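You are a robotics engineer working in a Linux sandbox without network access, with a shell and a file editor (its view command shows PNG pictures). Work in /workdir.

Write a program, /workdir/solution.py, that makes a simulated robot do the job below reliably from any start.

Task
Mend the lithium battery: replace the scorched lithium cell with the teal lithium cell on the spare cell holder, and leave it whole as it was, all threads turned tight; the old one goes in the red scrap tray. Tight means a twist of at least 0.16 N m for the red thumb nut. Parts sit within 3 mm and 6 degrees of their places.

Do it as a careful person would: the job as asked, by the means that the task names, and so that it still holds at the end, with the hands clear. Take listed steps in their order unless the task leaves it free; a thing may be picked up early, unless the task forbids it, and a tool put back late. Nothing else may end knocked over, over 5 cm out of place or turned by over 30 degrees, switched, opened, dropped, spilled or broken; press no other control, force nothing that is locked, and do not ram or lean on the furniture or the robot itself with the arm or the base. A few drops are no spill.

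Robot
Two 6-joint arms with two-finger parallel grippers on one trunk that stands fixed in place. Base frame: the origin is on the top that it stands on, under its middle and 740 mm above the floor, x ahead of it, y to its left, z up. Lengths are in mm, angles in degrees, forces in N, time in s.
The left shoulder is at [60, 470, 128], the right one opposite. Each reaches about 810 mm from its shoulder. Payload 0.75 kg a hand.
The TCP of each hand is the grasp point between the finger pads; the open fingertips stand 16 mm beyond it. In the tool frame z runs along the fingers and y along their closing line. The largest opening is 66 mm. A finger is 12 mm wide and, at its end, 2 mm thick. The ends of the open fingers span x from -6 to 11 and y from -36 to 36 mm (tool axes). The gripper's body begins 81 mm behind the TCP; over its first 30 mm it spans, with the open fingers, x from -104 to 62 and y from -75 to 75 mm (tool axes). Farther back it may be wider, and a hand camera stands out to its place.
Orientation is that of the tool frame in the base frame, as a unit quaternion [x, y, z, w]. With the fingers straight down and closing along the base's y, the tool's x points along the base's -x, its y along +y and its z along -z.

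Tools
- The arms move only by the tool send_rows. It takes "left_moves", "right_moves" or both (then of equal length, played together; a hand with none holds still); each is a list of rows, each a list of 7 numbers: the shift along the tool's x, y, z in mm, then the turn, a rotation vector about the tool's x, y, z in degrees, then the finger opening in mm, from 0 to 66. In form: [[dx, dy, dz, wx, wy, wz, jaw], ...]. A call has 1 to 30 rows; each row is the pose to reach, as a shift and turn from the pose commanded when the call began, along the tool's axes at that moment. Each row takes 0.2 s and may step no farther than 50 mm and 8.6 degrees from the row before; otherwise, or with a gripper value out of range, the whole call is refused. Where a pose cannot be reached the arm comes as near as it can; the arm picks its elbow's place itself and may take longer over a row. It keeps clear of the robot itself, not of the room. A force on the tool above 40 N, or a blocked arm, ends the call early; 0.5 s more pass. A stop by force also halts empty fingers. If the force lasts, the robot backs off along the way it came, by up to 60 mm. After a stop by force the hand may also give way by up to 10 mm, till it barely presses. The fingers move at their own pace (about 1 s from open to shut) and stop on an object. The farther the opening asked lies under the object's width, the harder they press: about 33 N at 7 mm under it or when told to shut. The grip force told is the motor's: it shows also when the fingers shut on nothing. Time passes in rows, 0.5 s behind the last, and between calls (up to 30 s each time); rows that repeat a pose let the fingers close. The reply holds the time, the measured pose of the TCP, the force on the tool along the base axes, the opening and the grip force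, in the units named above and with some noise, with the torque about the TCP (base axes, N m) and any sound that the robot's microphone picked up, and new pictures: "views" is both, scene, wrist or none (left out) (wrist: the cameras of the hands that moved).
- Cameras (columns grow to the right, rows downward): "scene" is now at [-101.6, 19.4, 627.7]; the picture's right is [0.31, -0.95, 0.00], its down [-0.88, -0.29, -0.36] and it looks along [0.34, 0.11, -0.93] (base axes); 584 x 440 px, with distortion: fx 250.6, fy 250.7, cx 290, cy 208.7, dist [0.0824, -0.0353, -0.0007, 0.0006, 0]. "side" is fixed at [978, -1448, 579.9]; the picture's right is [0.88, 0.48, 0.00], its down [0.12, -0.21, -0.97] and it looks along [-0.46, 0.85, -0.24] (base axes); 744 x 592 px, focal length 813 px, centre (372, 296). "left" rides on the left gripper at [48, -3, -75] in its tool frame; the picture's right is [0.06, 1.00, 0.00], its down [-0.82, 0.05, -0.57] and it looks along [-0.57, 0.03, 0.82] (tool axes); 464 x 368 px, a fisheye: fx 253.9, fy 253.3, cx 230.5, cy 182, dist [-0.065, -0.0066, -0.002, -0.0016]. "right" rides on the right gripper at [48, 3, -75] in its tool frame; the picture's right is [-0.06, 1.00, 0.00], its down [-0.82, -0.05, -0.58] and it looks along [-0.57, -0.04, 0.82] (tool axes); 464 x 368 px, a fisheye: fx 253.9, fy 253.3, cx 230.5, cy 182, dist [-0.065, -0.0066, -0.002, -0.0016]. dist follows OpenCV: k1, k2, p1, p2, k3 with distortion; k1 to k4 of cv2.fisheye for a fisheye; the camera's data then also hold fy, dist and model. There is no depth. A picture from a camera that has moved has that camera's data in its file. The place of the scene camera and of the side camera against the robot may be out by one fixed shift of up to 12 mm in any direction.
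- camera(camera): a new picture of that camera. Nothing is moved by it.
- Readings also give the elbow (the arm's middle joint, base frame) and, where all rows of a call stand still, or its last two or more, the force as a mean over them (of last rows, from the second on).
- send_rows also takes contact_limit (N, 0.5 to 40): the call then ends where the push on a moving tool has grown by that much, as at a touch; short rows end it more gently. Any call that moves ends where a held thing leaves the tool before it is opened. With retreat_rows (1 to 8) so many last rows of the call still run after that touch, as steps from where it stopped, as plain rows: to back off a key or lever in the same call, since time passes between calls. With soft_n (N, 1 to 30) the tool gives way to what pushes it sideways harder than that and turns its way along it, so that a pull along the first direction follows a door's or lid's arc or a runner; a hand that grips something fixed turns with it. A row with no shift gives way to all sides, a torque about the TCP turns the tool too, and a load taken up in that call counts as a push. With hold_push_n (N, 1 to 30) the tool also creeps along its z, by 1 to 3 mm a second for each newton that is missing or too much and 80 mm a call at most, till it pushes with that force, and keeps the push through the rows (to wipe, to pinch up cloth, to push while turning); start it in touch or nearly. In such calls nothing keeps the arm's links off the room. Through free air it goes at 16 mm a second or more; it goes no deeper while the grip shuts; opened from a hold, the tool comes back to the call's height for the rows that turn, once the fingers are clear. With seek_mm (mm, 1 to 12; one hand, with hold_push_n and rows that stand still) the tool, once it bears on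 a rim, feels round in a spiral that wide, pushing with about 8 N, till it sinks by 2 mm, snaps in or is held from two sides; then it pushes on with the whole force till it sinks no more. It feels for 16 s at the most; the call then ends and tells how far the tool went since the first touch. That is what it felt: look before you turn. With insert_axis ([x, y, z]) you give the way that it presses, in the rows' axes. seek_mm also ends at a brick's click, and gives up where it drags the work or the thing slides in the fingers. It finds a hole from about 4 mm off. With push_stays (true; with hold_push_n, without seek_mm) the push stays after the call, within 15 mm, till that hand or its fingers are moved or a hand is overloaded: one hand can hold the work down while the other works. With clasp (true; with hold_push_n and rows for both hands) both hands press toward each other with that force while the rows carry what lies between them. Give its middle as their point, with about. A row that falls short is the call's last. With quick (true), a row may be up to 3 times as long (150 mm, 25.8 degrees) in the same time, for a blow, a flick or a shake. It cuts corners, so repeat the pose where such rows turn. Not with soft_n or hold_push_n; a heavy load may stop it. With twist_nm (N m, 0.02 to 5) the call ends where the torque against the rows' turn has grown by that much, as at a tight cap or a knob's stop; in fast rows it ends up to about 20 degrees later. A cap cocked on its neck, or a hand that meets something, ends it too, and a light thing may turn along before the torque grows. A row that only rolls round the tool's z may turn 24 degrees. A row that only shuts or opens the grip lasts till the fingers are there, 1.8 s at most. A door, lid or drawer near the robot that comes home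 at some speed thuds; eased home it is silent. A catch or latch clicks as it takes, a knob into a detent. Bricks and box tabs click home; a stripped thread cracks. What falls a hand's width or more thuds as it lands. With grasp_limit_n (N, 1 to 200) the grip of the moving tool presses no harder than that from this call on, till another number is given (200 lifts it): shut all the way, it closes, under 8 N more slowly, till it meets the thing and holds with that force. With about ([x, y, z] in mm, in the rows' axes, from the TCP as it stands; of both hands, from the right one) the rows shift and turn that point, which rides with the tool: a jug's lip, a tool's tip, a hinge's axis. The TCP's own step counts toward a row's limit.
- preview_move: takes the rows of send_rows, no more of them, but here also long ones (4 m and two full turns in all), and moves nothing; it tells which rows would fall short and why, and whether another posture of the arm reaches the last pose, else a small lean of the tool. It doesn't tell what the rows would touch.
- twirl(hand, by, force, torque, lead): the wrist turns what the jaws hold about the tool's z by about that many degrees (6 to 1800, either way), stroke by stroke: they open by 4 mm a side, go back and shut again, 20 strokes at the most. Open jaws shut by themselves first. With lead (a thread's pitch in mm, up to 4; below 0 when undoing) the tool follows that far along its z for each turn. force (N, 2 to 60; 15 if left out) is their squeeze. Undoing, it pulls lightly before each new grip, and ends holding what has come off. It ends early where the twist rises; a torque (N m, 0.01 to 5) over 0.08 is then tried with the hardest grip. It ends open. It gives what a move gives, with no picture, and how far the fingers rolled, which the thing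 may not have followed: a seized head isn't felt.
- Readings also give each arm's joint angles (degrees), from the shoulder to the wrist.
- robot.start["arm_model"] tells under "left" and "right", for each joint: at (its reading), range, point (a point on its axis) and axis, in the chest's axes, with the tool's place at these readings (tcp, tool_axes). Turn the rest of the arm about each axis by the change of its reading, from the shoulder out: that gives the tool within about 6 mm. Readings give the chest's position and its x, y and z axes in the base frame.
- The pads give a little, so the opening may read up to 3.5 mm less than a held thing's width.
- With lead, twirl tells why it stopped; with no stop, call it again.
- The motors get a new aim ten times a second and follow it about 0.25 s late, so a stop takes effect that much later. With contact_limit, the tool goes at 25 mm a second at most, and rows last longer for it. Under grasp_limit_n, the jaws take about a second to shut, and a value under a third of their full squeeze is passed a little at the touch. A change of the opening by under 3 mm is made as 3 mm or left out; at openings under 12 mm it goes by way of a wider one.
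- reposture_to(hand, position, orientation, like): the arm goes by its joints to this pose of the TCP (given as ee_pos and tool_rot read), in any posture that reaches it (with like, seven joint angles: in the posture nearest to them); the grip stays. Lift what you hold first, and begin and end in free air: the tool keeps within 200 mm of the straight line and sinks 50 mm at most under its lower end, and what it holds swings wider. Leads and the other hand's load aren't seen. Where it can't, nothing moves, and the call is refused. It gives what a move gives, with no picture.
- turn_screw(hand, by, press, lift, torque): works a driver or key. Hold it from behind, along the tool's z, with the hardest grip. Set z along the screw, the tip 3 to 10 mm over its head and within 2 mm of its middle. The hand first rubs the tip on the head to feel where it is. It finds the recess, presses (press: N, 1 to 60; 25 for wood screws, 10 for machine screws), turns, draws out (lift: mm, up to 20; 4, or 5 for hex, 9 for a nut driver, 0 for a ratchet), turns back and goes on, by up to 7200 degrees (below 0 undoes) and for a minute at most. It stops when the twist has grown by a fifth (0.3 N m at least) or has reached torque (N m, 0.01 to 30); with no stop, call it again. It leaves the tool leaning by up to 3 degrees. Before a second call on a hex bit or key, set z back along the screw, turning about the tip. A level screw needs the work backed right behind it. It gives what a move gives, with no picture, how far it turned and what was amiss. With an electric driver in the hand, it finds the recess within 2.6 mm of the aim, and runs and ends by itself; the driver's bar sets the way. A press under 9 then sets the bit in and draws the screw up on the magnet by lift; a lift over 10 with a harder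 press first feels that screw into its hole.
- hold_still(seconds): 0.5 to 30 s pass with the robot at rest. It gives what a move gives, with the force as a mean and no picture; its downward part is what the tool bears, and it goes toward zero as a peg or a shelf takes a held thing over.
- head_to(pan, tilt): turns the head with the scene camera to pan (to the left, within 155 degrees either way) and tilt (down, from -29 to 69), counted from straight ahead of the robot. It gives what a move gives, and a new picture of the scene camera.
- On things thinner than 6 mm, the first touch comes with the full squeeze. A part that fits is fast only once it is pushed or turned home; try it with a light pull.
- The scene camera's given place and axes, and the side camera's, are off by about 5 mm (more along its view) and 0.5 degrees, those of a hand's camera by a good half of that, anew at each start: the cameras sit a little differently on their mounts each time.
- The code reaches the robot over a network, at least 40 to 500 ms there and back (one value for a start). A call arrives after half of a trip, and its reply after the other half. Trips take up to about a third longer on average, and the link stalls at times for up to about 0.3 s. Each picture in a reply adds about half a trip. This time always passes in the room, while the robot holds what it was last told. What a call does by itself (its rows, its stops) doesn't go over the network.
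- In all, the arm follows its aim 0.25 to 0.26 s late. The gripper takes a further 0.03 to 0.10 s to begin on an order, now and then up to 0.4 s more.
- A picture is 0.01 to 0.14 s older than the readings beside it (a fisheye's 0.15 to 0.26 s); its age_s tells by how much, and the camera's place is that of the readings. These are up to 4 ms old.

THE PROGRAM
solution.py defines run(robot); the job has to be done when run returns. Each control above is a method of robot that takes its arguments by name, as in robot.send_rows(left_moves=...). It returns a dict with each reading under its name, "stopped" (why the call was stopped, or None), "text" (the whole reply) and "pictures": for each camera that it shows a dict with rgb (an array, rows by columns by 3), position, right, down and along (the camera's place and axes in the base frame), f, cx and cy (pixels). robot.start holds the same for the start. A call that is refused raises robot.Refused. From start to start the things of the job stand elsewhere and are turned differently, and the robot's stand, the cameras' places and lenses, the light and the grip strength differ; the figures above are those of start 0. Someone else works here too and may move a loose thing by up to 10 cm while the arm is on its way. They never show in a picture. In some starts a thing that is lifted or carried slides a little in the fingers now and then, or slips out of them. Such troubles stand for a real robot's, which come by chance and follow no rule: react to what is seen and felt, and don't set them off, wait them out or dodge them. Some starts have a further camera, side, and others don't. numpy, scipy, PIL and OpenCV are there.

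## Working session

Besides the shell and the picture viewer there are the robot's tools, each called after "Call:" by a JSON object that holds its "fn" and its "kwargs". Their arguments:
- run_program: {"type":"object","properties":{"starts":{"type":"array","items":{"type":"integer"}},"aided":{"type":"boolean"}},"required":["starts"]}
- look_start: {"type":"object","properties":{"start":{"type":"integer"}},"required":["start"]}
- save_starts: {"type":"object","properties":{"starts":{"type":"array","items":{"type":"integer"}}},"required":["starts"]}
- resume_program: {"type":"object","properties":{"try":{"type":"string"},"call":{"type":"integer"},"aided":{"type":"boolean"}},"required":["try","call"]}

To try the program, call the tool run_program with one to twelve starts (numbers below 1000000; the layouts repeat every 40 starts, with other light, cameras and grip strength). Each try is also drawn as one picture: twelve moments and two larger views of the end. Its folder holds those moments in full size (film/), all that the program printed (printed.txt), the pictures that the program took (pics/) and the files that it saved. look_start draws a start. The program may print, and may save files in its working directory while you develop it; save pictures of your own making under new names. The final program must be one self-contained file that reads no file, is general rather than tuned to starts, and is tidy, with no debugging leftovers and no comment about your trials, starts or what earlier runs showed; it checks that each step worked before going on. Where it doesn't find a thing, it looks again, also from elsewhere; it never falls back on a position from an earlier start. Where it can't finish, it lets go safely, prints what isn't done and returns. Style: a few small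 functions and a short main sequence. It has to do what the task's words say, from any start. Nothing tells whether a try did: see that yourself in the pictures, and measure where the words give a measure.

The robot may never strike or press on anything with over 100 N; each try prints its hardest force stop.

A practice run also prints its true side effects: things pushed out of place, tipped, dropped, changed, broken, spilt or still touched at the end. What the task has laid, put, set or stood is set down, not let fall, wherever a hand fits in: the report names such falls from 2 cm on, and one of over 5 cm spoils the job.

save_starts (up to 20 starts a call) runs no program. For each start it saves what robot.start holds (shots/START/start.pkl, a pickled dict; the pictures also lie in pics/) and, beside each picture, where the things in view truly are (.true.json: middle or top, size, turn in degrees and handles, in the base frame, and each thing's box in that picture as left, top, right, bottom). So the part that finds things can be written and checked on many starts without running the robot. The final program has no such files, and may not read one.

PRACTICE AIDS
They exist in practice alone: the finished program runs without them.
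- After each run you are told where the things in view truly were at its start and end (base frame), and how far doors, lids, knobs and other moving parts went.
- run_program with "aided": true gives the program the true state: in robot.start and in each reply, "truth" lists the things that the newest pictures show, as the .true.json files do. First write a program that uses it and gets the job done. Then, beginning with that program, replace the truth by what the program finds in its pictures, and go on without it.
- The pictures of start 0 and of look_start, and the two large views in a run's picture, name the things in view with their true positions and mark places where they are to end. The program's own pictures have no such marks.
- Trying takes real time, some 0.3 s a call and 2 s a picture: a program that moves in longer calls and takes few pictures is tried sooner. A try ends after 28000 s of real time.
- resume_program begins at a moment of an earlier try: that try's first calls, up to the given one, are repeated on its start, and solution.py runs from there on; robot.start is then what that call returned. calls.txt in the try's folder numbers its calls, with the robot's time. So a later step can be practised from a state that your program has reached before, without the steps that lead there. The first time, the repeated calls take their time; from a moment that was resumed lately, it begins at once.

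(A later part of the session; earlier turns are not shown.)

```bash
cd /workdir; sed -n 420,830p solution.py
```

```text
        self.points, self.axes, self.zero = points + chest, unit(axes) * self.signs[:, None], self.zero * self.signs
        self.limits = np.sort(self.limits * self.signs[:, None])
        self.limits[3], self.limits[4, 0] = (-55, 55), 15
        self.errors, self.mount = np.zeros(8), MOUNT[side]
        self.shoulder = self.points[0, :2]
        self.home = flat(230, .8 * self.shoulder[1], 330, -20 * np.sign(self.shoulder[1])) @ DOWN
        self.sag, self.doubt = np.zeros(6), 4
        self.read(robot.start)
        self.command = self.nominal(self.q)

    def chain(self, q):
        """The tool's pose at these true joint angles and its rates of change with them."""
        T, axes, points = np.eye(4), [], []
        for axis, point, angle in zip(self.axes, self.points, q - self.zero):
            axes.append(T[:3, :3] @ axis)
            points.append(apply(T, point))
            turn = pose(turn=axis * angle)
            T = T @ frame(point - apply(turn, point), turn[:3, :3])
        T = T @ self.tool
        return T, np.c_[np.radians(np.cross(axes, T[:3, 3] - points)), axes].T

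    def nominal(self, q):
        return self.chain(q)[0]

    def bend(self, q, errors):
        """How far the joints truly are from their readings: offsets, and give under the arm's weight."""
        lever = self.chain(q)[1][2, 1:3] - [-7, -5]
        return errors[:6] + np.r_[0, errors[6:] * lever, 0, 0, 0]

    def actual(self, q, errors=None):
        return self.nominal(q + self.bend(q, self.errors if errors is None else errors))

    def solve(self, goal, q, bent=True):
        for _ in range(25):
            T, rates = self.chain(q + bent * self.bend(q, self.errors))
            miss = gap(goal, T)
            if abs(miss).max() < .01:
                return q
            step = np.linalg.solve(rates.T @ rates + 1e-4 * np.eye(6), rates.T @ miss)
            q = q + step * min(1, 25 / abs(step).max())
        return None

    def joints_for(self, goal, margin=8):
        """Joint angles, elbow up and clear of their limits, for a pose of the tool; None if out of reach."""
        q = np.array([bearing(goal[:2, 3] - self.shoulder), 0, 90, 0, 90, 0])
        q[5] = to_vector(inv(self.nominal(q)) @ goal)[5]
        q = self.solve(goal, q)
        if q is not None:
            q[5] = wrap(q[5])
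            if (q > self.limits[:, 0] + margin).all() and (q < self.limits[:, 1] - margin).all():
                return q
        return None

    def excess(self, place):
        """How far a place lies beyond the reach of the upright hand."""
        return norm(place[..., :2] - self.shoulder) - np.sqrt(600 ** 2 - (place[..., 2] + 72) ** 2)

    def within_reach(self, goal):
        away = goal[:2, 3] - self.shoulder
        return pose((*unit(away) * (max(200 - norm(away), 0) - max(self.excess(goal[:3, 3]), 0)), 0)) @ goal

    def reaches(self, goal):
        """Whether the hand gets to a pose without meeting the robot itself."""
        q = self.joints_for(goal, 1)
        if q is None:
            return False
        row = [*map(float, to_vector(inv(self.command) @ self.nominal(q))), 50.]
        return 'would fall short' not in self.robot.preview_move(**{self.side + '_moves': [row]})['text']

    def holds_across(self):
        return abs(self.hold[2, 2]) < .38

    def read(self, reply):
        side = self.side
        told = frame(reply[side + '_ee_pos'], Rotation.from_quat(reply[side + '_tool_rot']).as_matrix())
        angles = np.array(reply[side + '_joint angles'])[JOINTS] * self.signs
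        T, rates = self.chain(angles)
        trust = np.array([1, 1, 1, .5, .5, .5])
        self.q = angles + np.linalg.lstsq(np.r_[rates * trust[:, None], np.eye(6) * .5], np.r_[gap(told, T) * trust, np.zeros(6)], rcond=None)[0]
        self.T, self.width, self.reply = self.actual(self.q), reply[side + '_width'], reply
        return reply

    def send(self, aims, **options):
        """Sends joint aims as rows, in as many steps and calls as they need."""
        poses = [self.command]
        for aim in aims:
            last = poses[-1]
            v = to_vector(inv(last) @ self.nominal(aim))
            count = int(max(norm(v[:3]) / 45, norm(v[3:]) / 8.3)) + 1
            poses += [last @ to_pose(v * (i + 1) / count) for i in range(count)]
        for first in range(1, len(poses), 20):
            if not self.rows([to_vector(inv(self.command) @ T) for T in poses[first:first + 20]], **options):
                return False
        return True

    def path(self, goal, q1, stride):
        """Joint angles along the straight line to the goal, bent round the mast and the shoulder."""
        count = int(max(norm(goal[:3, 3] - self.T[:3, 3]) / stride, abs(q1 - self.q).max() / 7.5)) + 1
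        places, angles = np.linspace(self.T[:3, 3], goal[:3, 3], count + 1), np.linspace(self.q, q1, count + 1)
        for middle, radius in ((0, 170), (self.shoulder, 220)):
            away = places[:, :2] - middle
            places[:, :2] += unit(away) * np.maximum(min(radius, *norm(away[[0, -1]])) - norm(away), 0)[:, None]
        way = [self.solve(frame(place, self.actual(q)[:3, :3]), q) for place, q in zip(places[1:-1], angles[1:-1])]
        return [q for q in way if q is not None] + [q1]

    def step(self, goal, stride=12, **options):
        """One straight move: each joint is led by its friction and then left at rest."""
        q1 = self.joints_for(goal, 1)
        if q1 is None:
            raise Trouble('the %s arm cannot reach %s' % (self.side, goal[:3, 3].round()))
        if abs(q1 - self.q)[1] < .3:
            q1 = self.spare_shoulder(q1)
        way = np.array([self.q] + self.path(goal, q1, stride))
        lead = np.clip(np.diff(way, axis=0) * (len(way) - 1) / .15, -1, 1) * FRICTION
        led = way[1:] + lead
        if not self.send(np.array([way[0] + lead[0], *led, led[-1], q1]) + self.sag, **options):
            return False
        self.sag = self.sag + self.doubt / (self.doubt + 1) * np.clip(q1 - self.q, -1.5, 1.5)
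        self.doubt = self.doubt / (self.doubt + 1) + .1 + norm(q1 - way[0]) / 30
        return True

    def spare_shoulder(self, q):
        """Angles for the same place that leave the shoulder, the stickiest joint, where it is."""
        rates = self.chain(q)[1] * np.array([[1], [1], [1], [.3], [.3], [.3]])
        back = self.q[1] - q[1]
        return q + np.insert(np.linalg.lstsq(np.delete(rates, 1, 1), -rates[:, 1] * back, rcond=None)[0], 1, back)

    def rows(self, rows, **options):
        """Sends rows of shift and turn with the present opening; tells whether they ran to their end."""
        self.read(self.robot.send_rows(**{self.side + '_moves': [[*map(float, row), float(self.jaw)] for row in rows]}, **options))
        whole = not self.reply['stopped'] and 'out of reach' not in self.reply['text']
        if whole:
            self.command = self.command @ to_pose(np.array(rows[-1], float))
        else:
            self.command, self.doubt = self.nominal(self.q), 2
        if self.held and self.width < self.held.width - 6:
            raise Trouble('the %s has slipped out of the fingers' % self.held.name, self.held)
        return whole

    def roll(self, angle, jaw, pace=23.5, press=0, **options):
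        """Sets the fingers, then turns the wrist alone (above 0 clockwise), aiming by press below its place."""
        first, self.jaw = [(0, 0)] * (jaw != self.jaw), jaw
        turns = np.linspace(0, angle, int(abs(angle) / pace) + 2)[:28]
        rows = first + [(press, turn) for turn in turns] + [(0, turns[-1])]
        return self.rows([[0, 0, down, 0, 0, turn] for down, turn in rows], **options)

    def leeway(self, sense):
        """How far the wrist can turn on in that sense."""
        told = self.reply.get(self.side + " joints allow a turn about the tool's z of", (360, 360))
        return max(0, min(160 - sense * self.q[5], abs(told[int(sense < 0)]) - 5))

    def twist(self):
        """The torque of the wrist's motor, in N m."""
        return -self.nominal(self.q)[:3, 2] @ self.reply[self.side + '_moment']

    def tighten(self, drag):
        """Grips and turns in small steps; gives the twist, less the drag, that two of them reached."""
        self.grip(0)
        twists, width = [0, 0], self.width
        self.rows([[0, 0, PRESS, 0, 0, 0]] * 2)
        while sorted(twists)[-2] < 1.55 * TIGHT and len(twists) < 13 and self.roll(7, 0) and self.width > width - 1.3:
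            twists.append(self.twist() - drag)
        self.rows([[0, 0, -PRESS, 0, 0, 0]] * 2)
        return sorted(twists)[-2]

    def move(self, goal, within=4, stride=30):
        """Goes to the goal and corrects until the tool is that near."""
        for allowance in (0, 0, 0, 0, 0, 2.5):
            if not self.step(goal, stride):
                break
            if norm(gap(goal, self.T) * [1, 1, .6, .7, .7, 1]) < within + allowance:
                return
        raise Trouble('the %s hand does not get to %s' % (self.side, goal[:3, 3].round()))

    def travel(self, goal):
        """Goes over everything on the bench, and ends upright above the goal."""
        def over(T):
            height, outward = max(T[2, 3], CLEARANCE + (self.held.grip if self.held else 20)), bearing(T[:2, 3] - self.shoulder)
            return self.within_reach(flat(*T[:2, 3], height, outward + np.clip(wrap(yaw_of(T) - outward), -163, 163)) @ DOWN)

        if over(self.T)[2, 3] > self.T[2, 3] + 15:
            self.step(over(self.T), 30)
        self.move(over(goal), 12, 30)

    def grip(self, jaw, **options):
        self.jaw = jaw
        self.rows(np.zeros((1, 6)), **options)

    def rest(self, *spells):
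        for seconds in spells:
            self.read(self.robot.hold_still(seconds=seconds))

    def view(self):
        """A picture of the hand's camera, with the fingers masked."""
        if self.side not in self.reply['pictures'] or self.reply is self.robot.start:
            self.grip(self.jaw, views='wrist')
        view = View(self.reply['pictures'][self.side], self.T @ self.mount)
        rim = np.linspace(FINGER_RIM[:-1], FINGER_RIM[1:], 6, axis=1).reshape(-1, 3) + [0, self.width / 2, 0]
        for side in (1, -1):
            pixels = view.pixels(apply(inv(self.mount), rim * [1, side, 1]))
            corners = [[230 + side * 400, pixels[-1, 1]], [230 + side * 400, 500], [pixels[0, 0], 500]]
            cv2.fillPoly(view.mask, [np.r_[pixels, corners].astype(np.int32)], 0)
        return view

    def find_mount(self):
        """Places the camera on the hand by the outline of the open fingers."""
        self.grip(66, views='wrist')
        view = self.view()
        points = np.linspace(FINGER_EDGES[:, 0], FINGER_EDGES[:, 1], 24, axis=1).reshape(-1, 3) + [0, 33, 0]
        directions = np.repeat(unit(FINGER_EDGES[:, 1] - FINGER_EDGES[:, 0]), 24, 0)
        edges = np.r_[points, points * [1, -1, 1]], np.r_[directions, directions * [-1, 1, -1]], np.full((144, 3), -.577)
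        prior = inv(MOUNT[self.side])
        T = view.search(edges, prior @ np.array([pose(v) for v in grid(span(8, 1), span(6, 1), span(9, 3))]), 1.5)
        camera = MOUNT[self.side][:3, 3]
        edges = (edges[0] - camera, *edges[1:])
        T, match, _ = view.refine(lambda T: edges, prior @ pose(camera), [6, 6, 8, .6, .6, .6], T @ pose(camera), (4, 3, 2, 1.5))
        if match < .4:
            raise Trouble('the %s camera does not show its fingers clearly' % self.side)
        self.mount = self.first_mount = pose(camera) @ inv(T)

    def calibrate(self, sights, guess, doubt):
        """Finds the joint errors from sights (joint angles, pose in the camera, weight) of a thing near the guess."""
        floor = np.diag([.3, .3, .4, .15, .15, .1]) ** 2
        roots = [np.linalg.cholesky(np.linalg.inv(np.linalg.inv(w + 1e-3 * np.eye(6)) + floor)).T for _, _, w in sights]
        spread = [1, 1.5, 1.5, 2, 3, 2, .1, .1, .3, .3, .3, .7, .7, .7, doubt, doubt, doubt]

        def miss(x):
            thing, mount = guess @ flat(x[14], x[15], 0, x[16]), to_pose(x[8:14]) @ self.first_mount
            misses = [root @ to_vector(inv(self.actual(q, x[:8]) @ mount @ T) @ thing) for (q, T, _), root in zip(sights, roots)]
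            return np.concatenate(misses + [x / spread])

        x = least_squares(miss, np.r_[self.errors, np.zeros(9)], loss='soft_l1', f_scale=2, max_nfev=30).x
        self.errors, self.mount = x[:8], to_pose(x[8:14]) @ self.first_mount
        self.T = self.actual(self.q)
        return guess @ flat(x[14], x[15], 0, x[16]), np.sqrt(np.mean(miss(x) ** 2))


# ---------------------------------------------------------------- the things of the job

BODY = np.r_[grid([-104, -60, -20, 20, 62], [-75, -38, 0, 38, 75], [-81]), grid([62], [0], [-62, -140, -200]),
             grid([-130], [-25, 25], [-135])]
FINGERS = np.array([(x, side * y, z) for side in (1, -1) for x, y, z in ((2, 2, 16), (2, 14, -10), (2, 40, -45))])
LYING = pose((32.5, 0, 9), (0, -90, 0))
REVERSED = pose((0, 0, 65), (180, 0, 0))
ACROSS = pose((9, 0, 38), (0, 90, 0)) @ DOWN
ASLANT = pose((10.5, 0, 56), (0, 60, 0)) @ DOWN @ flat(yaw=180)
THREAD_START, OVER_POSTS = 100.3, 114


class Part:
    """A thing with its pose T, which is None while it sits at its seat in the battery.

    Its foot meets guides at the heights of the gates. It is taken at grip above the foot, where it has that width."""

    def __init__(self, name, shape, seat=(0, 0, 0), gates=(), grip=0, width=0, play=18):
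        self.name, self.shape, self.seat, self.gates, self.grip, self.width = name, shape, pose(seat), gates, grip, width
        self.T, self.opening, self.round, self.is_cell = None, width + play, shape[0, 0] > 0, shape is CELL
        self.least_match = .3 if self.is_cell else .5

    def lies(self):
        return self.T is not None and self.T[2, 2] < .5

    def look(self, T):
        """Its shape as it shows in a pose: a lying cell is lit along its side, and its ends mirror the bench."""
        if T[2, 2] > .5:
            return self.shape
        return np.array([rod(0, 0, 0, 65, 17.5, 1.35 * self.shape[0, 7:])] + [rod(0, 0, z, z + .1, 15.5, BENCH) for z in (-.1, 65)])

    def grasps(self):
        """Poses of the tool, in the part's frame, in which it can be taken from above."""
        if self.lies():
            return [ACROSS, REVERSED @ ACROSS]
        return [flat(0, 0, self.grip, yaw) @ DOWN for yaw in range(0, 360, 20 if self.round and self.T is not None else 180)]


class Workplace:
    """Where everything is, and the ways of finding that out."""

    def __init__(self, robot):
        self.robot, self.arms, self.offset = robot, [Arm(robot, side) for side in ('left', 'right')], np.eye(4)
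        *self.cells, self.spare = [Part('cell', CELL, (x, 0, 8), (73, 24, 16), 54, 18) for x in (*SOCKETS, 0)]
        self.spare.name = 'spare cell'
        self.hood = Part('hood', HOOD, (0, 0, 60), (104, 68), 32, 41)
        self.layers = [Part('spacer', SPACER, (0, 0, 64), (104, 72), 19, 30),
                       Part('board', BOARD, (0, 0, 73), (104, 81), 25, 18, play=7), self.hood]
        self.nuts = [Part('nut', NUT, (x, 0, 96), (104,), 19.5, 23, play=11) for x in (60, -60)]
        self.parts = self.cells + self.layers + self.nuts
        self.battery, self.tray, self.shunned = Part('battery', BASE), Part('tray', TRAY), []
        self.restack()

    def stack(self, without=None):
        return np.vstack([BASE] + [shifted(p.shape, p.seat[:3, 3]) for p in self.parts if p.T is None and p is not without])

    def restack(self):
        self.battery.shape = self.stack()

    def place(self, part):
        return self.battery.T @ part.seat if part.T is None else part.T

    def loose(self):
        """Everything that is known to stand on the bench by itself."""
        things = {self.battery, self.tray, self.spare, *self.parts} - {arm.held for arm in self.arms}
        return [thing for thing in things if thing.T is not None]

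    def bodies(self):
        return [(thing.shape, thing.T) for thing in self.loose()]

    def nearest(self, T):
        return min(self.arms, key=lambda arm: arm.excess(T[:3, 3]))

    def travel(self, arm, goal):
        self.clear_away(arm)
        arm.travel(goal)

    def clear_away(self, but=None):
        for arm in self.arms:
            if arm is not but and norm(gap(arm.home, arm.T)) > 60:
                arm.travel(arm.home)

    def rate(self, arm, goal, roll=0):
        """How good a pose of the tool is: much room round the hand, and the wrist near this roll."""
        q = arm.joints_for(goal)
        if q is None or arm.joints_for(arm.within_reach(raised(goal, 35))) is None:
            return -999
        return min(self.bench.room(apply(goal, BODY)), 30) - abs(q[[3, 5]] - [0, roll]).sum() / 15

    def facing(self, arm, T, height, yaws=range(0, 360, 30)):
        """The place of T, turned by whichever of the yaws suits the hand that high above it."""
        options = [flat(*T[:2, 3], 0, yaw_of(T) + yaw) for yaw in yaws]
        return max(options, key=lambda option: self.rate(arm, arm.within_reach(raised(option, height) @ DOWN)))

    def look_at(self, arm, T, height, back):
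        """A picture from the hand's camera, taken that far back from a place along its x, or as near as can be."""
        eye = arm.within_reach(flat(*T[:2, 3], height, yaw_of(T)) @ pose((48 - back, 0, 0))) @ pose((-48, 0, 0))
        arm.jaw = 0 if arm.held else 66
        self.travel(arm, flat(*eye[:3, 3], bearing(T[:3, 3] - eye[:3, 3])) @ pose((48, 0, 0)) @ DOWN)
        return arm.view()

    def survey(self, pan=0):
        """Maps the bench from the scene camera, with the arms out of its way."""
        self.clear_away()
        view = View(self.robot.head_to(pan=pan, tilt=66)['pictures']['scene'])
        view.T = self.offset @ view.T
        posts = [] if self.battery.T is None else [(POSTS, self.battery.T)]
        self.bench = Bench(view, self.bodies() + posts)
        return view

    def guesses(self, view, thing, allowed=True):
        """Score and likeliest pose in a picture for each way in which a thing can rest."""
        allowed = allowed & (self.bench.space[..., -1] > 0)
        for other in self.loose():
            if other is not thing:
                allowed &= covered(apply(other.T, corners(other.shape))) == 0
        rests = ((np.eye(4), 45), (LYING, 12)) if thing.is_cell else ((np.eye(4), 16),)
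        return [find(view, thing.shape, rest, ring, allowed) for rest, ring in rests]

    def sightings(self, thing):
        """Where the scene camera takes a thing to be, likeliest pose first, for each turn of the head."""
        for pan in (0, 35, -35):
            view = self.survey(pan)
            guesses = sorted(self.guesses(view, thing), key=lambda guess: -guess[0])
            if guesses[0][0] > (.15 if thing.round else .5):
                yield [T if thing.round else view.settle(thing.shape, T, 24, 90)[1] for _, T in guesses]

    def confirm(self, thing, near, hints=()):
        """Looks for a thing round a place with a hand's camera, and notes its pose if it is there."""
        arm = self.nearest(near)
        view = self.look_at(arm, self.facing(arm, near, 230), 230, 65)
        guesses = [(score, T) for score, T in self.guesses(view, thing, norm(MAP - near[:2, 3]) < 130) if score > .35]
        guesses += [(.3, T) for T in hints if T[2, 2] > .5]
        fits = [(score, *self.settle(arm, view, thing, T, 25)) for score, T in guesses]
        fits = [(score + match, T) for score, match, T in fits if match > thing.least_match]
        if fits:
            T = best(fits)[1]
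            turned = not thing.round and T[:3, 0] @ (T if thing is self.tray else self.place(thing))[:3, 0] < 0
            thing.T = T @ flat(yaw=180 * turned)
            self.restack()
        return bool(fits)

    def search(self, thing):
        """Finds a thing anywhere on the bench: from the head first, then by going over it with the hands."""
        if any(self.confirm(thing, hints[0], hints) for hints in self.sightings(thing)):
            return
        last = (self.battery.T if thing.T is None else thing.T)[:2, 3]
        places = [place for place in grid(range(0, 400, 110), range(-330, 331, 165)) if self.bench.room(np.array([[*place, 200]])) > 90]
        if not any(self.confirm(thing, flat(*place)) for place in [last] + sorted(places, key=lambda place: norm(place - last))):
            raise Trouble('the %s is nowhere to be seen' % thing.name, thing)

    def settle(self, arm, view, thing, guess, reach):
        """Match and pose of a thing near the guess in a picture of the hand's camera."""
        shape, others = thing.look(guess), [(arm.held.shape, arm.T @ arm.hold)] if arm.held else []
        lies = guess[2, 2] < .5
        turn, rise = reach / 2 if lies or not thing.round else 0, .01 if lies or thing is self.battery else 2
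        fits = [view.settle(shape, guess, reach * share, turn * share, others, rise) for share in (.25, 1)]
        if thing is self.hood or thing is self.battery and self.hood.T is None:
            fits += [view.settle(shape, best(fits)[1] @ flat(slot), 0, turn, others, rise) for slot in (7, -7)]
        return best(fits)

    def sight(self, arm, part, reach):
        """Corrects the pose of a part, or of the battery that it sits in, from the hand's camera."""
        thing = self.battery if part.T is None else part
        match, T = self.settle(arm, arm.view(), thing, thing.T, reach)
        if match < thing.least_match:
            raise Trouble('the %s is not where it was' % thing.name, thing)
        thing.T = T

    def check_hold(self, arm):
        """Measures how the held part sits in the fingers; tells whether that could be seen."""
        def fit(slide):
            tool = arm.T @ to_pose(slide)
            return view.fit(part.look(guess), tool @ arm.hold, tool, 3, 1, [5, 2, 4, 2, 5, 2], self.bodies())
```

```bash
cd /workdir; sed -n 830,1240p solution.py
```

```text
            return view.fit(part.look(guess), tool @ arm.hold, tool, 3, 1, [5, 2, 4, 2, 5, 2], self.bodies())

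        part, view, guess = arm.held, arm.view(), arm.T @ arm.hold
        match, T = fit(np.zeros(6))
        if match < .55:
            slid = best(map(fit, grid([-6, 0, 6], [0], span(12, 6), [0], span(15, 15), [0])))
            match, T = best([(match, T), (slid[0] - .1, slid[1])])
        before, after = (view.pixels(apply(inv(view.T) @ P, corners(part.shape))) for P in (guess, T))
        if match > .45 and norm(after - before).max() > 1.2:
            arm.hold = inv(arm.T) @ T
        return match > .45

    def find_plus_end(self, arm):
        """Tells by its pale ring whether the near end of a cell held across is the plus end, and notes which is."""
        view, near = arm.view(), arm.hold if arm.hold[0, 2] > 0 else arm.hold @ REVERSED
        ring = view.sample(view.pixels(apply(inv(arm.mount) @ near, grid([0], [-5.7, 5.7], 65 + span(2, .25)))))
        redness = tint(ring)[:, 0].reshape(2, -1).max(1).min() - np.median(tint(view.image[view.mask > 0])[:, 0])
        arm.hold = near if redness > .03 else near @ REVERSED

    def check_seat(self, arm, part):
        """Makes sure that a part sits in its place in the battery."""
        self.sight(arm, part, 30 if part in self.nuts else 6)
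        view, seat, others = arm.view(), self.place(part), [(self.stack(without=part), self.battery.T)]
        starts = [raised(seat, height) for height in (0, 7, 14)]
        match, T = best(view.fit(part.shape, start, start, 3, 0, [3, 3, 3, 1, 2, 2], others) for start in starts)
        if match < .5 or norm(gap(T, seat)[:3]) > 3:
            raise Trouble('the %s does not sit in its place' % part.name)

    def calibrate(self, arm, doubt):
        """Learns an arm's errors by looking at the battery from several sides."""
        arm.find_mount()
        guess, sights, shape, slack = self.battery.T, [], self.battery.shape, [30, 30, 10, 4, 4, 8]
        heading = yaw_of(self.facing(arm, guess, 200, (0, 180)))
        for swing, height, back in ((0, 206, 67), (0, 161, 57), (60, 196, 37), (-60, 196, 37), (0, 246, 105)):
            view = self.look_at(arm, flat(*self.battery.T[:3, 3], heading + swing), height, back)
            T = view.fit(shape, self.battery.T, raised(self.battery.T, 100), *((12, 4) if sights else (45, 10)), slack)[1]
            if not sights:
                tilted = [T @ pose((0, 0, 100), tilt) @ pose((0, 0, -100)) for tilt in grid(span(4.5, 4.5), span(4.5, 4.5), [0])]
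                T = best(view.fit(shape, T, raised(T, 100), 3, 1, slack) for T in tilted)[1]
            match, T = view.fit(shape, T, T, 0, 0, slack)
            sights.append((arm.q, inv(view.T) @ T, view.weight))
            if match < .5:
                raise Trouble('the battery is not where it was')
            self.battery.T, miss = arm.calibrate(sights, guess, doubt)
        if miss > 1.2:
            raise Trouble('the views of the battery do not agree')

    def prepare(self):
        """Finds the battery, brings the arms and the scene camera to agree on it, and finds the tray and the spare."""
        self.battery.T = self.spot_battery()
        for arm, doubt in zip(sorted(self.arms, key=lambda arm: arm.excess(self.battery.T[:3, 3])), (20, 2)):
            self.calibrate(arm, doubt)
        self.offset = pose(self.battery.T[:3, 3] - self.spot_battery()[:3, 3]) @ self.offset
        if norm(self.offset[:3, 3]) > 30:
            self.offset = np.eye(4)
            raise Trouble('the battery is not where it was')
        self.search(self.tray)
        self.search(self.spare)

    def spot_battery(self):
        for T, in self.sightings(self.battery):
            return raised(T, -T[2, 3])
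        raise Trouble('the battery is nowhere to be seen')


# ---------------------------------------------------------------- handling

class Job(Workplace):
    def spot(self, arms, part, rest, grasps):
        """Score and pose of a free place for the part, which these arms reach and the first serves with all the grasps."""
        half = abs(apply(rest, corners(part.shape))).max(0)
        hand = np.r_[BODY, FINGERS + np.sign(FINGERS) * [0, part.opening / 2, 0]]
        points = np.vstack([grid(span(half[0], half[0] / 6), span(half[1], half[1]), [0])] + [apply(rest @ g, hand) for g in grasps])
        options = grid(range(-140, 370, 12), span(400, 12), [0])
        for arm in arms:
            options = options[(arm.excess(options + [0, 0, 90]) < 0) & (norm(options[:, :2] - arm.shoulder) > 230)]
        for place in self.shunned:
            options = options[norm(options - place) > 60]
        yaws, away = np.arange(0, 360, 20), options[:, :2] - arms[0].shoulder
        room = np.stack([self.bench.room(options[:, None] + apply(flat(yaw=yaw), points)) for yaw in yaws], 1)
        score = np.minimum(room, 26) - abs(wrap(yaws + yaw_of(rest @ grasps[0]) - bearing(away)[:, None])) / 40
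        score -= (norm(options - self.battery.T[:3, 3]) / 60 + np.interp(norm(away), [230, 275, 480, 580], [8, 4, 7.5, 15]))[:, None]
        for i, j in zip(*np.unravel_index(np.argsort(-score, None)[:1500], score.shape)):
            T = flat(*options[i], yaws[j]) @ rest
            if room[i, j] > 6 and all(arms[0].joints_for(T @ grasp, 12) is not None for grasp in grasps):
                return score[i, j], T
        return -99, None

    def approach(self, arm, part, grasps):
        """Brings the open fingers round a part; gives the lean that kept the hand clear of the robot itself."""
        def goal(above=0, lean=0):
            return raised(self.place(part), above) @ grasp @ pose(turn=(0, lean, 0))

        places = [self.place(part)] + [self.battery.T @ part.seat] * (part in self.layers)
        grasp, arm.jaw = max(grasps, key=lambda grasp: sum(self.rate(arm, T @ grasp) for T in places)), 66
        self.travel(arm, goal() @ pose((25, 0, 0)))
        self.sight(arm, part, 25)
        lean = next((lean for lean in (0, 15, -15) if part.T is None or arm.reaches(goal(-5, lean))), 0)
        arm.jaw = part.opening
        arm.move(arm.within_reach(goal(32, lean)), 2.5)
        self.sight(arm, part, 5)
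        arm.move(goal(14, lean), 1.5, 12)
        arm.move(goal(0, lean), 1.5, 8)
        return lean

    def draw_up(self, arm, height):
        """Lifts the held part straight up until its foot is at that height."""
        start, foot = arm.T, (arm.T @ arm.hold)[2, 3]
        if arm.held is self.hood and 50 < foot < 70:
            # The board can cling to the hood's sleeves; it comes loose slowly and has to do so on the posts.
            arm.step(raised(start, 72 - foot), 6)
            arm.rest(25, 25)
        arm.step(arm.within_reach(raised(start, height - foot)), 6)

    def take(self, arm, part, grasps=None):
        """Closes the fingers on a part and draws it straight up, off its guides."""
        lean = self.approach(arm, part, grasps or part.grasps())
        T = self.unscrew(arm, part) if part in self.nuts and part.T is None else self.place(part)
        arm.grip(0)
        if abs(arm.width - part.width) > 5:
            raise Trouble('the fingers have missed the %s' % part.name, None if part.T is None else part)
        height = part.gates[0] + 8 if part.T is None else T[2, 3] + 25
        part.T, arm.held, arm.hold = T, part, inv(arm.T) @ T
        self.restack()
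        self.draw_up(arm, height)
        self.check_hold(arm)
        if lean:
            raise Trouble('the %s has to be taken again with the hand upright' % part.name)

    def bring(self, part, target):
        """Gets a part into a hand that reaches the target too, by way of the bench if need be; gives that arm."""
        if part is self.spare and part.lies():
            self.stand_up(part)
        places = np.array([self.place(part)[:3, 3] + [0, 0, part.grip + (80 if part.T is None else 30)], target])
        arm = min(self.arms, key=lambda arm: arm.excess(places).max())
        if arm.excess(places).max() > 0:
            giver, arm = sorted(self.arms, key=lambda arm: arm.excess(places[0]))
            self.survey()
            self.take(giver, part)
            self.park(giver, arm)
        self.take(arm, part)
        return arm

    def let_go(self, arm, part, T):
        part.T, arm.held = T, None
        self.restack()
        arm.grip(part.opening)
        arm.step(arm.within_reach(raised(arm.T, 32)), 10)

    def set_down(self, arm, T):
        """Puts what an arm holds into a pose on the bench; a place where that fails is not tried again."""
        if T is None:
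            raise Trouble('there is no room to put the %s down' % arm.held.name)
        self.shunned.append(T[:3, 3])
        self.travel(arm, T @ inv(arm.hold))
        arm.move(raised(T, 20) @ inv(arm.hold), 4)
        self.check_hold(arm)
        arm.move(raised(T, 6) @ inv(arm.hold), 2.5, 8)
        arm.step(raised(T, -1) @ inv(arm.hold), 3)
        self.let_go(arm, arm.held, T)
        self.shunned.pop()

    def park(self, *arms):
        """Sets down what the first of the arms holds, where all of them reach it."""
        arm, part = arms[0], arms[0].held
        self.set_down(arm, self.spot(arms, part, LYING if arm.holds_across() else np.eye(4), [inv(arm.hold)])[1])
        self.sight(arm, part, 8)

    def stand_up(self, cell):
        """Lays a lying cell where the slanted hand gets at its plus end, and stands it on the other."""
        arm = self.nearest(cell.T)
        self.survey()
        self.take(arm, cell)
        self.find_plus_end(arm)
        self.set_down(arm, self.spot([arm], cell, LYING, [ASLANT, inv(arm.hold)])[1])
        self.take(arm, cell, [ASLANT])
        self.park(arm)

    def lower(self, arm, seat, bottom):
        """Lowers the held part past its gates to the bottom; tells whether it got there."""
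        def goal(height):
            return raised(seat, height - arm.held.seat[2, 3]) @ inv(arm.hold)

        def height():
            return -gap(goal(0), arm.T)[2]

        slack = 4.5
        for gate in arm.held.gates:
            if height() > gate + 4:
                arm.move(goal(gate + 4), .8, 6)
            aim = max(gate - 9, bottom - 1)
            for _ in range(3):
                free = arm.step(goal(aim), 2)
                if not free or height() < (gate + aim) / 2 - .5:
                    break
            if height() > (gate + aim) / 2:
                slack = 1
                break
        self.check_hold(arm)
        return height() < bottom + slack

    def feel_hood(self, arm):
        """Measures how far down the held nut reaches by touching the hood below it."""
        start, ray, top = arm.T, arm.hold[:3, 3] - arm.mount[:3, 3], arm.held.seat[2, 3]
        for height, stride in ((4, 6), (-3.5, 2)):
            arm.step(raised(start, top + height - (start @ arm.hold)[2, 3]), stride)
        arm.hold = pose(ray / ray[2] * ((arm.T @ arm.hold)[2, 3] + .3 - top)) @ arm.hold
        arm.step(start, 6)

    def insert(self, part, bottom):
        """Brings a part over the battery and down its guides until its foot is at the bottom; gives the arm."""
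        def above(aside=(0, 0, 0)):
            return arm.within_reach(self.battery.T @ pose(aside) @ raised(part.seat, OVER_POSTS - part.seat[2, 3]) @ inv(arm.hold))

        arm = self.bring(part, apply(self.battery.T, [*part.seat[:2, 3], OVER_POSTS + min(part.grip, 28)]))
        is_nut, asides = part in self.nuts, [(0, side * 3.5 * part.shape[0, 5], 0) for side in (1, -1)]
        if part.round:
            seats = [flat(*part.seat[:3, 3], yaw - yaw_of(inv(arm.hold))) for yaw in range(0, 360, 20 if is_nut else 180)]
            part.seat = max(seats, key=lambda seat: self.rate(arm, self.battery.T @ seat @ inv(arm.hold), -120 * is_nut))
            asides = [(-part.seat[0, 3] / 2 if is_nut else -30 * (part.seat @ inv(arm.hold))[0, 0], 0, 0)]
        aside = max(asides, key=lambda aside: self.rate(arm, above(aside)))
        self.travel(arm, above(aside))
        self.sight(arm, self.battery, 25)
        for nudge in ((0, 0), (0, 0), (0, 0), (1.2, 0), (-1.2, 0), (0, 1.2), (0, -1.2)):
            arm.move(above(aside), 3)
            self.sight(arm, self.battery, 6)
            if not self.check_hold(arm) or abs(gap(above(), arm.T)[3:5]).max() > 25:
                raise Trouble('the %s has shifted in the fingers' % part.name)
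            if is_nut:
                self.feel_hood(arm)
            arm.move(above(), 2)
            if self.lower(arm, self.battery.T @ part.seat @ flat(*nudge), bottom):
                return arm
            self.draw_up(arm, OVER_POSTS)
        raise Trouble('the %s does not go into its place' % part.name)

    def regrip(self, arm, nut, T, sense, depth=0):
        """Winds the open hand back and sets it round the nut near T, by depth off its axis; gives the nut's pose."""
        arm.roll(-sense * arm.leeway(-sense), nut.opening, views='wrist')
        match, seen = best(arm.view().settle(NUT, T, reach, 0) for reach in (3, 8))
        if match < .45:
            raise Trouble('the nut is not between the fingers', self.battery)
        T = flat(*(seen if depth or norm(gap(seen, T)[:2]) > 2.5 else T)[:2, 3], seen[2, 3], yaw_of(arm.T))
        self.battery.T = flat(*gap(T, self.place(nut))[:2]) @ self.battery.T
        goal = T @ flat(depth, 0, nut.grip) @ DOWN
        if norm(gap(goal, arm.T)[:3]) > 2:
            arm.move(goal, 1.3)
        return T

    def unscrew(self, arm, nut):
        """Turns a nut until it has risen off its thread; gives its pose."""
        T, total, rises = self.place(nut), 0, []
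        while total < 4500:
            T = self.regrip(arm, nut, T, -1)
            start = arm.q[5]
            arm.roll(-arm.leeway(-1), 0)
            total += max(start - arm.q[5], 90)
            rises.append(T[2, 3] - nut.seat[2, 3])
            if total > 2200 and rises[-1] > (2.8 if rises[-1] - rises[-3] > .5 else 1.5):
                return T
        raise Trouble('the nut does not come off')

    def screw_down(self, arm, nut, T, snug):
        """Runs the nut at T down in long strokes and, once it is snug, tightens it in the middle of the pads."""
        drags = [.06, .07]
        for _ in range(20):
            T = self.regrip(arm, nut, T, 1, 2.5 * snug)
            if snug:
                twist = arm.tighten(np.median(drags))
                if twist > 1.25 * TIGHT:
                    return
                snug = twist > TIGHT * .6
            else:
                snug = not arm.roll(arm.leeway(1), 0, 15, PRESS, twist_nm=.15) or arm.twist() > np.median(drags) + .07
                drags += [] if snug else [arm.twist()]
        raise Trouble('the nut does not come tight')

    # ------------------------------------------------------------ steps

    def remove(self, part):
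        """Takes a part off the battery, with the arm that has the best reach and room for it."""
        def merit(arm):
            excess = arm.excess(self.place(part)[:3, 3] * [1, 1, 0] + [0, 0, OVER_POSTS + 28])
            room = self.spot([arm], part, np.eye(4), part.grasps()[:1])[0] if excess < 0 else -999
            return min(room, 12) - excess / 20

        if part.T is None:
            self.survey()
            arm = max(self.arms, key=merit)
            self.take(arm, part)
            self.park(arm)

    def pick_out(self):
        """Finds the scorched cell in the opened battery."""
        arm = self.nearest(self.battery.T)
        view, greens = self.look_at(arm, self.facing(arm, self.battery.T, 150, (90, -90)), 150, 93), []
        match, T = self.settle(arm, view, self.battery, self.battery.T, 25)
        for cell in self.cells:
            pixels = view.pixels(apply(inv(view.T) @ T @ cell.seat, grid([-3, 0, 3], [0], [25, 35, 45])))
            greens.append(-np.median(tint(view.sample(pixels))[:, 0]))
        if match < .33 or np.sort(greens)[1] - min(greens) < .3:
            raise Trouble('no cell looks scorched', self.battery)
        self.old = self.cells[int(np.argmin(greens))]
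        self.old.name, self.old.shape, self.spare.seat = 'scorched cell', SCORCHED, self.old.seat
        self.parts.insert(0, self.spare)
        self.restack()

    def look_into_tray(self, arm):
        """Corrects the pose of the tray; tells whether something lies in it."""
        view = self.look_at(arm, self.facing(arm, self.tray.T, 190), 190, 45)
        self.sight(arm, self.tray, 30)
        pixels = view.pixels(apply(inv(view.T) @ self.tray.T, grid(span(54, 3), span(39, 3), [8])))
        return np.mean((view.sample(pixels, likeness(view, RED))[:, 0] < .5) & view.shows(pixels)) > .03

    def scrap(self):
        """Lays the scorched cell into the tray."""
        self.survey()
        if self.old in self.loose() and self.look_into_tray(self.nearest(self.tray.T)):
            return
        arm = self.bring(self.old, self.tray.T[:3, 3] + [0, 0, 84])
        self.look_into_tray(arm)
        for slant in (55, 46, 37):
            slanted = [pose((25, 0, 11.5), (0, -slant, 0)) @ flat(yaw=spin - yaw_of(inv(arm.hold))) for spin in (0, 180)]
            rests = [raised(LYING, 4)] if arm.holds_across() else slanted
            poses = [self.tray.T @ flat(yaw=yaw) @ rest for yaw in range(0, 360, 15) for rest in rests]
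            rating, T = best((self.rate(arm, T @ inv(arm.hold)), T) for T in poses)
            if rating > 5:
                break
        self.set_down(arm, T)
        if not self.look_into_tray(arm):
            raise Trouble('the scorched cell is not in the tray', self.old)

    def refit(self, part):
        """Puts a cell or a layer into its place."""
        arm = self.insert(part, part.seat[2, 3])
        self.let_go(arm, part, None)
        self.check_seat(arm, part)

    def fasten(self, nut):
        """Starts a nut on its post, unless it is there already, and turns it tight."""
        if nut.T is None:
            arm = self.nearest(self.place(nut))
            self.approach(arm, nut, nut.grasps())
            self.screw_down(arm, nut, self.place(nut), snug=True)
        else:
            arm = self.insert(nut, THREAD_START)
            arm.roll(arm.leeway(1), 0, twist_nm=.2)
            arm.held, nut.T = None, None
            self.restack()
            self.screw_down(arm, nut, flat(*(arm.T @ arm.hold)[:3, 3]), snug=False)
        self.let_go(arm, nut, None)
        self.check_seat(arm, nut)

    def recover(self, lost):
        """Frees and lifts the hands, and looks for what has gone astray."""
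        for arm in self.arms:
            if arm.held and arm.held is lost:
                lost.T, arm.held = arm.T @ arm.hold, None
                if norm(gap(self.battery.T @ lost.seat, lost.T)[:2]) < 5:
                    lost.T, lost = None, None
                self.restack()
            if not arm.held and arm.T[2, 3] < 200:
                arm.grip(min(arm.width + 18, 66))
                arm.step(arm.within_reach(raised(arm.T, 45)), 10)
        self.free_hands()
        if lost:
            self.search(lost)

    def attempt(self, step, *arguments):
        """Does a step, trying again from the state that a failure leaves; tells whether it worked."""
        trouble = None
        for _ in range(5):
            try:
                if trouble:
                    self.recover(getattr(trouble, 'thing', None))
                step(*arguments)
                return True
            except (Trouble, self.robot.Refused) as error:
                print('Trouble:', error)
                trouble = error
        return False

    def free_hands(self):
        """Sets down whatever is held, and takes the hands away."""
        for arm in self.arms:
            if arm.held:
                self.survey()
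                self.park(arm)
        self.clear_away()


def steps(job):
    return ([('find the things', job.prepare)]
            + [('take off the ' + part.name, job.remove, part) for part in job.nuts + job.layers[::-1]]
            + [('find the scorched cell', job.pick_out), ('put it into the tray', job.scrap)]
            + [('fit the ' + part.name, job.refit, part) for part in [job.spare] + job.layers]
            + [('fasten the nut', job.fasten, nut) for nut in job.nuts[::-1]])


def run(robot):
    job = Job(robot)
    todo = steps(job)
    while todo and job.attempt(*todo[0][1:]):
        todo.pop(0)
    job.attempt(job.free_hands)
    print('Not done: ' + ', '.join(step[0] for step in todo) if todo else 'The battery is mended.')
```

```bash
cd /workdir; mkdir -p old/src_ctx7; cp src/{geo,vis,parts,scene,arm,job}.py old/src_ctx7/; cat ed.py; head -8 src/geo.py; head -4 src/parts.py; tail -5 src/vis.py; grep -n "#DEV" src/{geo,vis,parts,scene,arm,job}.py | cut -c1-170
```

```text
def sub(path, old, new, count=1):
    s=open(path).read()
    assert s.count(old)>=1, (path, old)
    if count==1: assert s.count(old)==1, (path, old, s.count(old))
    open(path,'w').write(s.replace(old,new))
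def between(path, start, end, new):
    s=open(path).read(); a=s.index(start); b=s.index(end,a)
    open(path,'w').write(s[:a]+new+s[b:])
G,V,P,S,A,J=['/workdir/src/%s.py'%n for n in 'geo vis parts scene arm job'.split()]
import cv2
import numpy as np
from scipy.optimize import least_squares
from scipy.spatial.transform import Rotation


# ---------------------------------------------------------------- poses (4 x 4, mm and degrees)

from vis import *
SOCKETS = (-31.5, -10.5, 10.5, 31.5)
BASE = np.array([box(0, 0, 0, 24, 170.6, 71.1, DARK)])
POSTS = np.array([box(0, 0, 24, 104, 140, 30, BRASS)])
        pivot = flat(*points.mean(0)[:2], points[:, 2].max(), yaw_of(guess))
        match, T = self.fit(shape, guess, pivot, reach, turn, [9 + reach, 9 + reach, rise, .7, .7, .1 + turn], others)
        move = inv(pivot) @ T @ inv(guess) @ pivot
        return match, pivot @ flat(*move[:3, 3], yaw_of(move)) @ inv(pivot) @ guess

src/vis.py:173:        self.last = points, prior @ to_pose(v), clear * (abs(miss(v)) < 1)  #DEV
src/arm.py:149:        REC.notes.append(('step', len(REC.log) - 1, self.side, way[0], q1, self.q, self.sag.copy(), gap(goal, self.T)))  #DEV
src/arm.py:167:            print('   STOP', str(self.reply['stopped'])[:120], [l for l in self.reply['text'].split('\n') if 'out of reach' in l])  #DEV
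src/arm.py:196:        print('   tighten drag %.2f' % drag, np.array(twists[2:]) * 100, 'Fz %.0f' % self.reply[self.side + '_wrist_force'][2], width, self.width)  #DEV
src/arm.py:237:        REC.notes.append(('view', len(REC.log) - 1, self.side, REC.tag, view.T, self.T, self.mount, view.mask))  #DEV
src/arm.py:252:        print('mount', self.side, gap(pose(camera) @ inv(T), MOUNT[self.side]), '%.2f' % match)  #DEV
src/job.py:110:        REC.notes.append(('survey', len(REC.log) - 1, view.T, [(thing.shape, thing.T) for thing in self.loose()]))  #DEV
src/job.py:127:            print('scene', thing.name, [(round(float(s), 2), T[:3, 3]) for s, T in guesses])  #DEV
src/job.py:134:        REC.tag = 'confirm ' + thing.name  #DEV
src/job.py:139:        print('   confirm', thing.name, [(round(float(s), 2), round(float(m), 2), T[:3, 3]) for s, m, T in fits], REC.brief(thing.name, near))  #DEV
src/job.py:165:        REC.notes.append(('fit', len(REC.log) - 1, shape, guess, best(fits)[1], reach, turn, others, best(fits)[0]))  #DEV
src/job.py:171:        REC.tag = 'sight %s %d' % (part.name, reach)  #DEV
src/job.py:173:        print('  ', REC.tag, thing.name, gap(T, thing.T)[[0, 1, 2, 5]], '%.2f' % match)  #DEV
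src/job.py:184:        REC.tag = 'hold ' + arm.held.name  #DEV
src/job.py:189:            print('   slid %.2f %.2f' % (match, slid[0]), to_vector(inv(guess) @ slid[1]))  #DEV
src/job.py:192:        print('  ', REC.tag, to_vector(inv(guess) @ T), 'z %.1f' % (inv(arm.T) @ T)[2, 3], '%.2f' % match, arm.width, 'px %.1f' % norm(after - before).max(
src/job.py:193:        REC.notes.append(('hold', len(REC.log) - 1, part.look(guess), guess, T, self.bodies(), match))  #DEV
src/job.py:200:        REC.tag = 'ends'  #DEV
src/job.py:204:        print('   redness %.2f' % redness)  #DEV
src/job.py:210:        REC.tag = 'seat ' + part.name  #DEV
src/job.py:214:        print('  ', REC.tag, to_vector(inv(seat) @ T), '%.2f' % match, REC.off(part, T))  #DEV
src/job.py:215:        REC.notes.append(('hold', len(REC.log) - 1, part.shape, seat, T, others, match))  #DEV
src/job.py:225:            REC.tag = 'cal'  #DEV
src/job.py:232:            print('   cal', to_vector(inv(self.battery.T) @ T), '%.2f' % match)  #DEV
src/job.py:237:        print(arm.side, arm.errors, '%.2f' % miss)  #DEV
src/job.py:247:        print('offset', self.offset[:3, 3])  #DEV
src/job.py:280:                print('   spot', part.name, arms[0].side, options[i], yaws[j], room[i, j], '%.1f' % score[i, j])  #DEV
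src/job.py:294:        if lean: print('   lean', lean)  #DEV
src/job.py:387:            before = to_vector(inv(seat) @ arm.T @ arm.hold)[:2]  #DEV
src/job.py:391:                print('   gate', gate, before, to_vector(inv(seat) @ arm.T @ arm.hold)[[0, 1, 5]], 'at %.1f' % height(), REC.z(arm))  #DEV
src/job.py:405:        print('   feel %.1f' % ((arm.T @ arm.hold)[2, 3] - top))  #DEV
src/job.py:439:        REC.tag = 'stroke'  #DEV
src/job.py:443:        print('   stroke', sense, depth, 'off', gap(seen, T)[:3], 'z %.1f m %.2f' % (seen[2, 3], match), REC.nut(T))  #DEV
src/job.py:477:                print('      turned to %.0f w %.1f twist %.2f' % (arm.q[5], arm.width, arm.twist()))  #DEV
src/job.py:503:        print('greens', np.array(greens), '%.2f' % match)  #DEV
src/job.py:516:        print('   tray', np.mean((view.sample(pixels, likeness(view, RED))[:, 0] < .5) & view.shows(pixels)))  #DEV
src/job.py:531:            print('   scrap rate %d %.1f' % (slant, rating))  #DEV
src/job.py:585:                print('   at call', REC.base + len(REC.log) - 1, 't=%.0f' % REC.last['time'])  #DEV
src/job.py:608:    job, first = restore(robot, job)  #DEV
src/job.py:610:    todo = todo[first:]; count = len(steps(job))  #DEV
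src/job.py:613:        state(job, count - len(todo), todo[0][0] if todo else 'end')  #DEV
```

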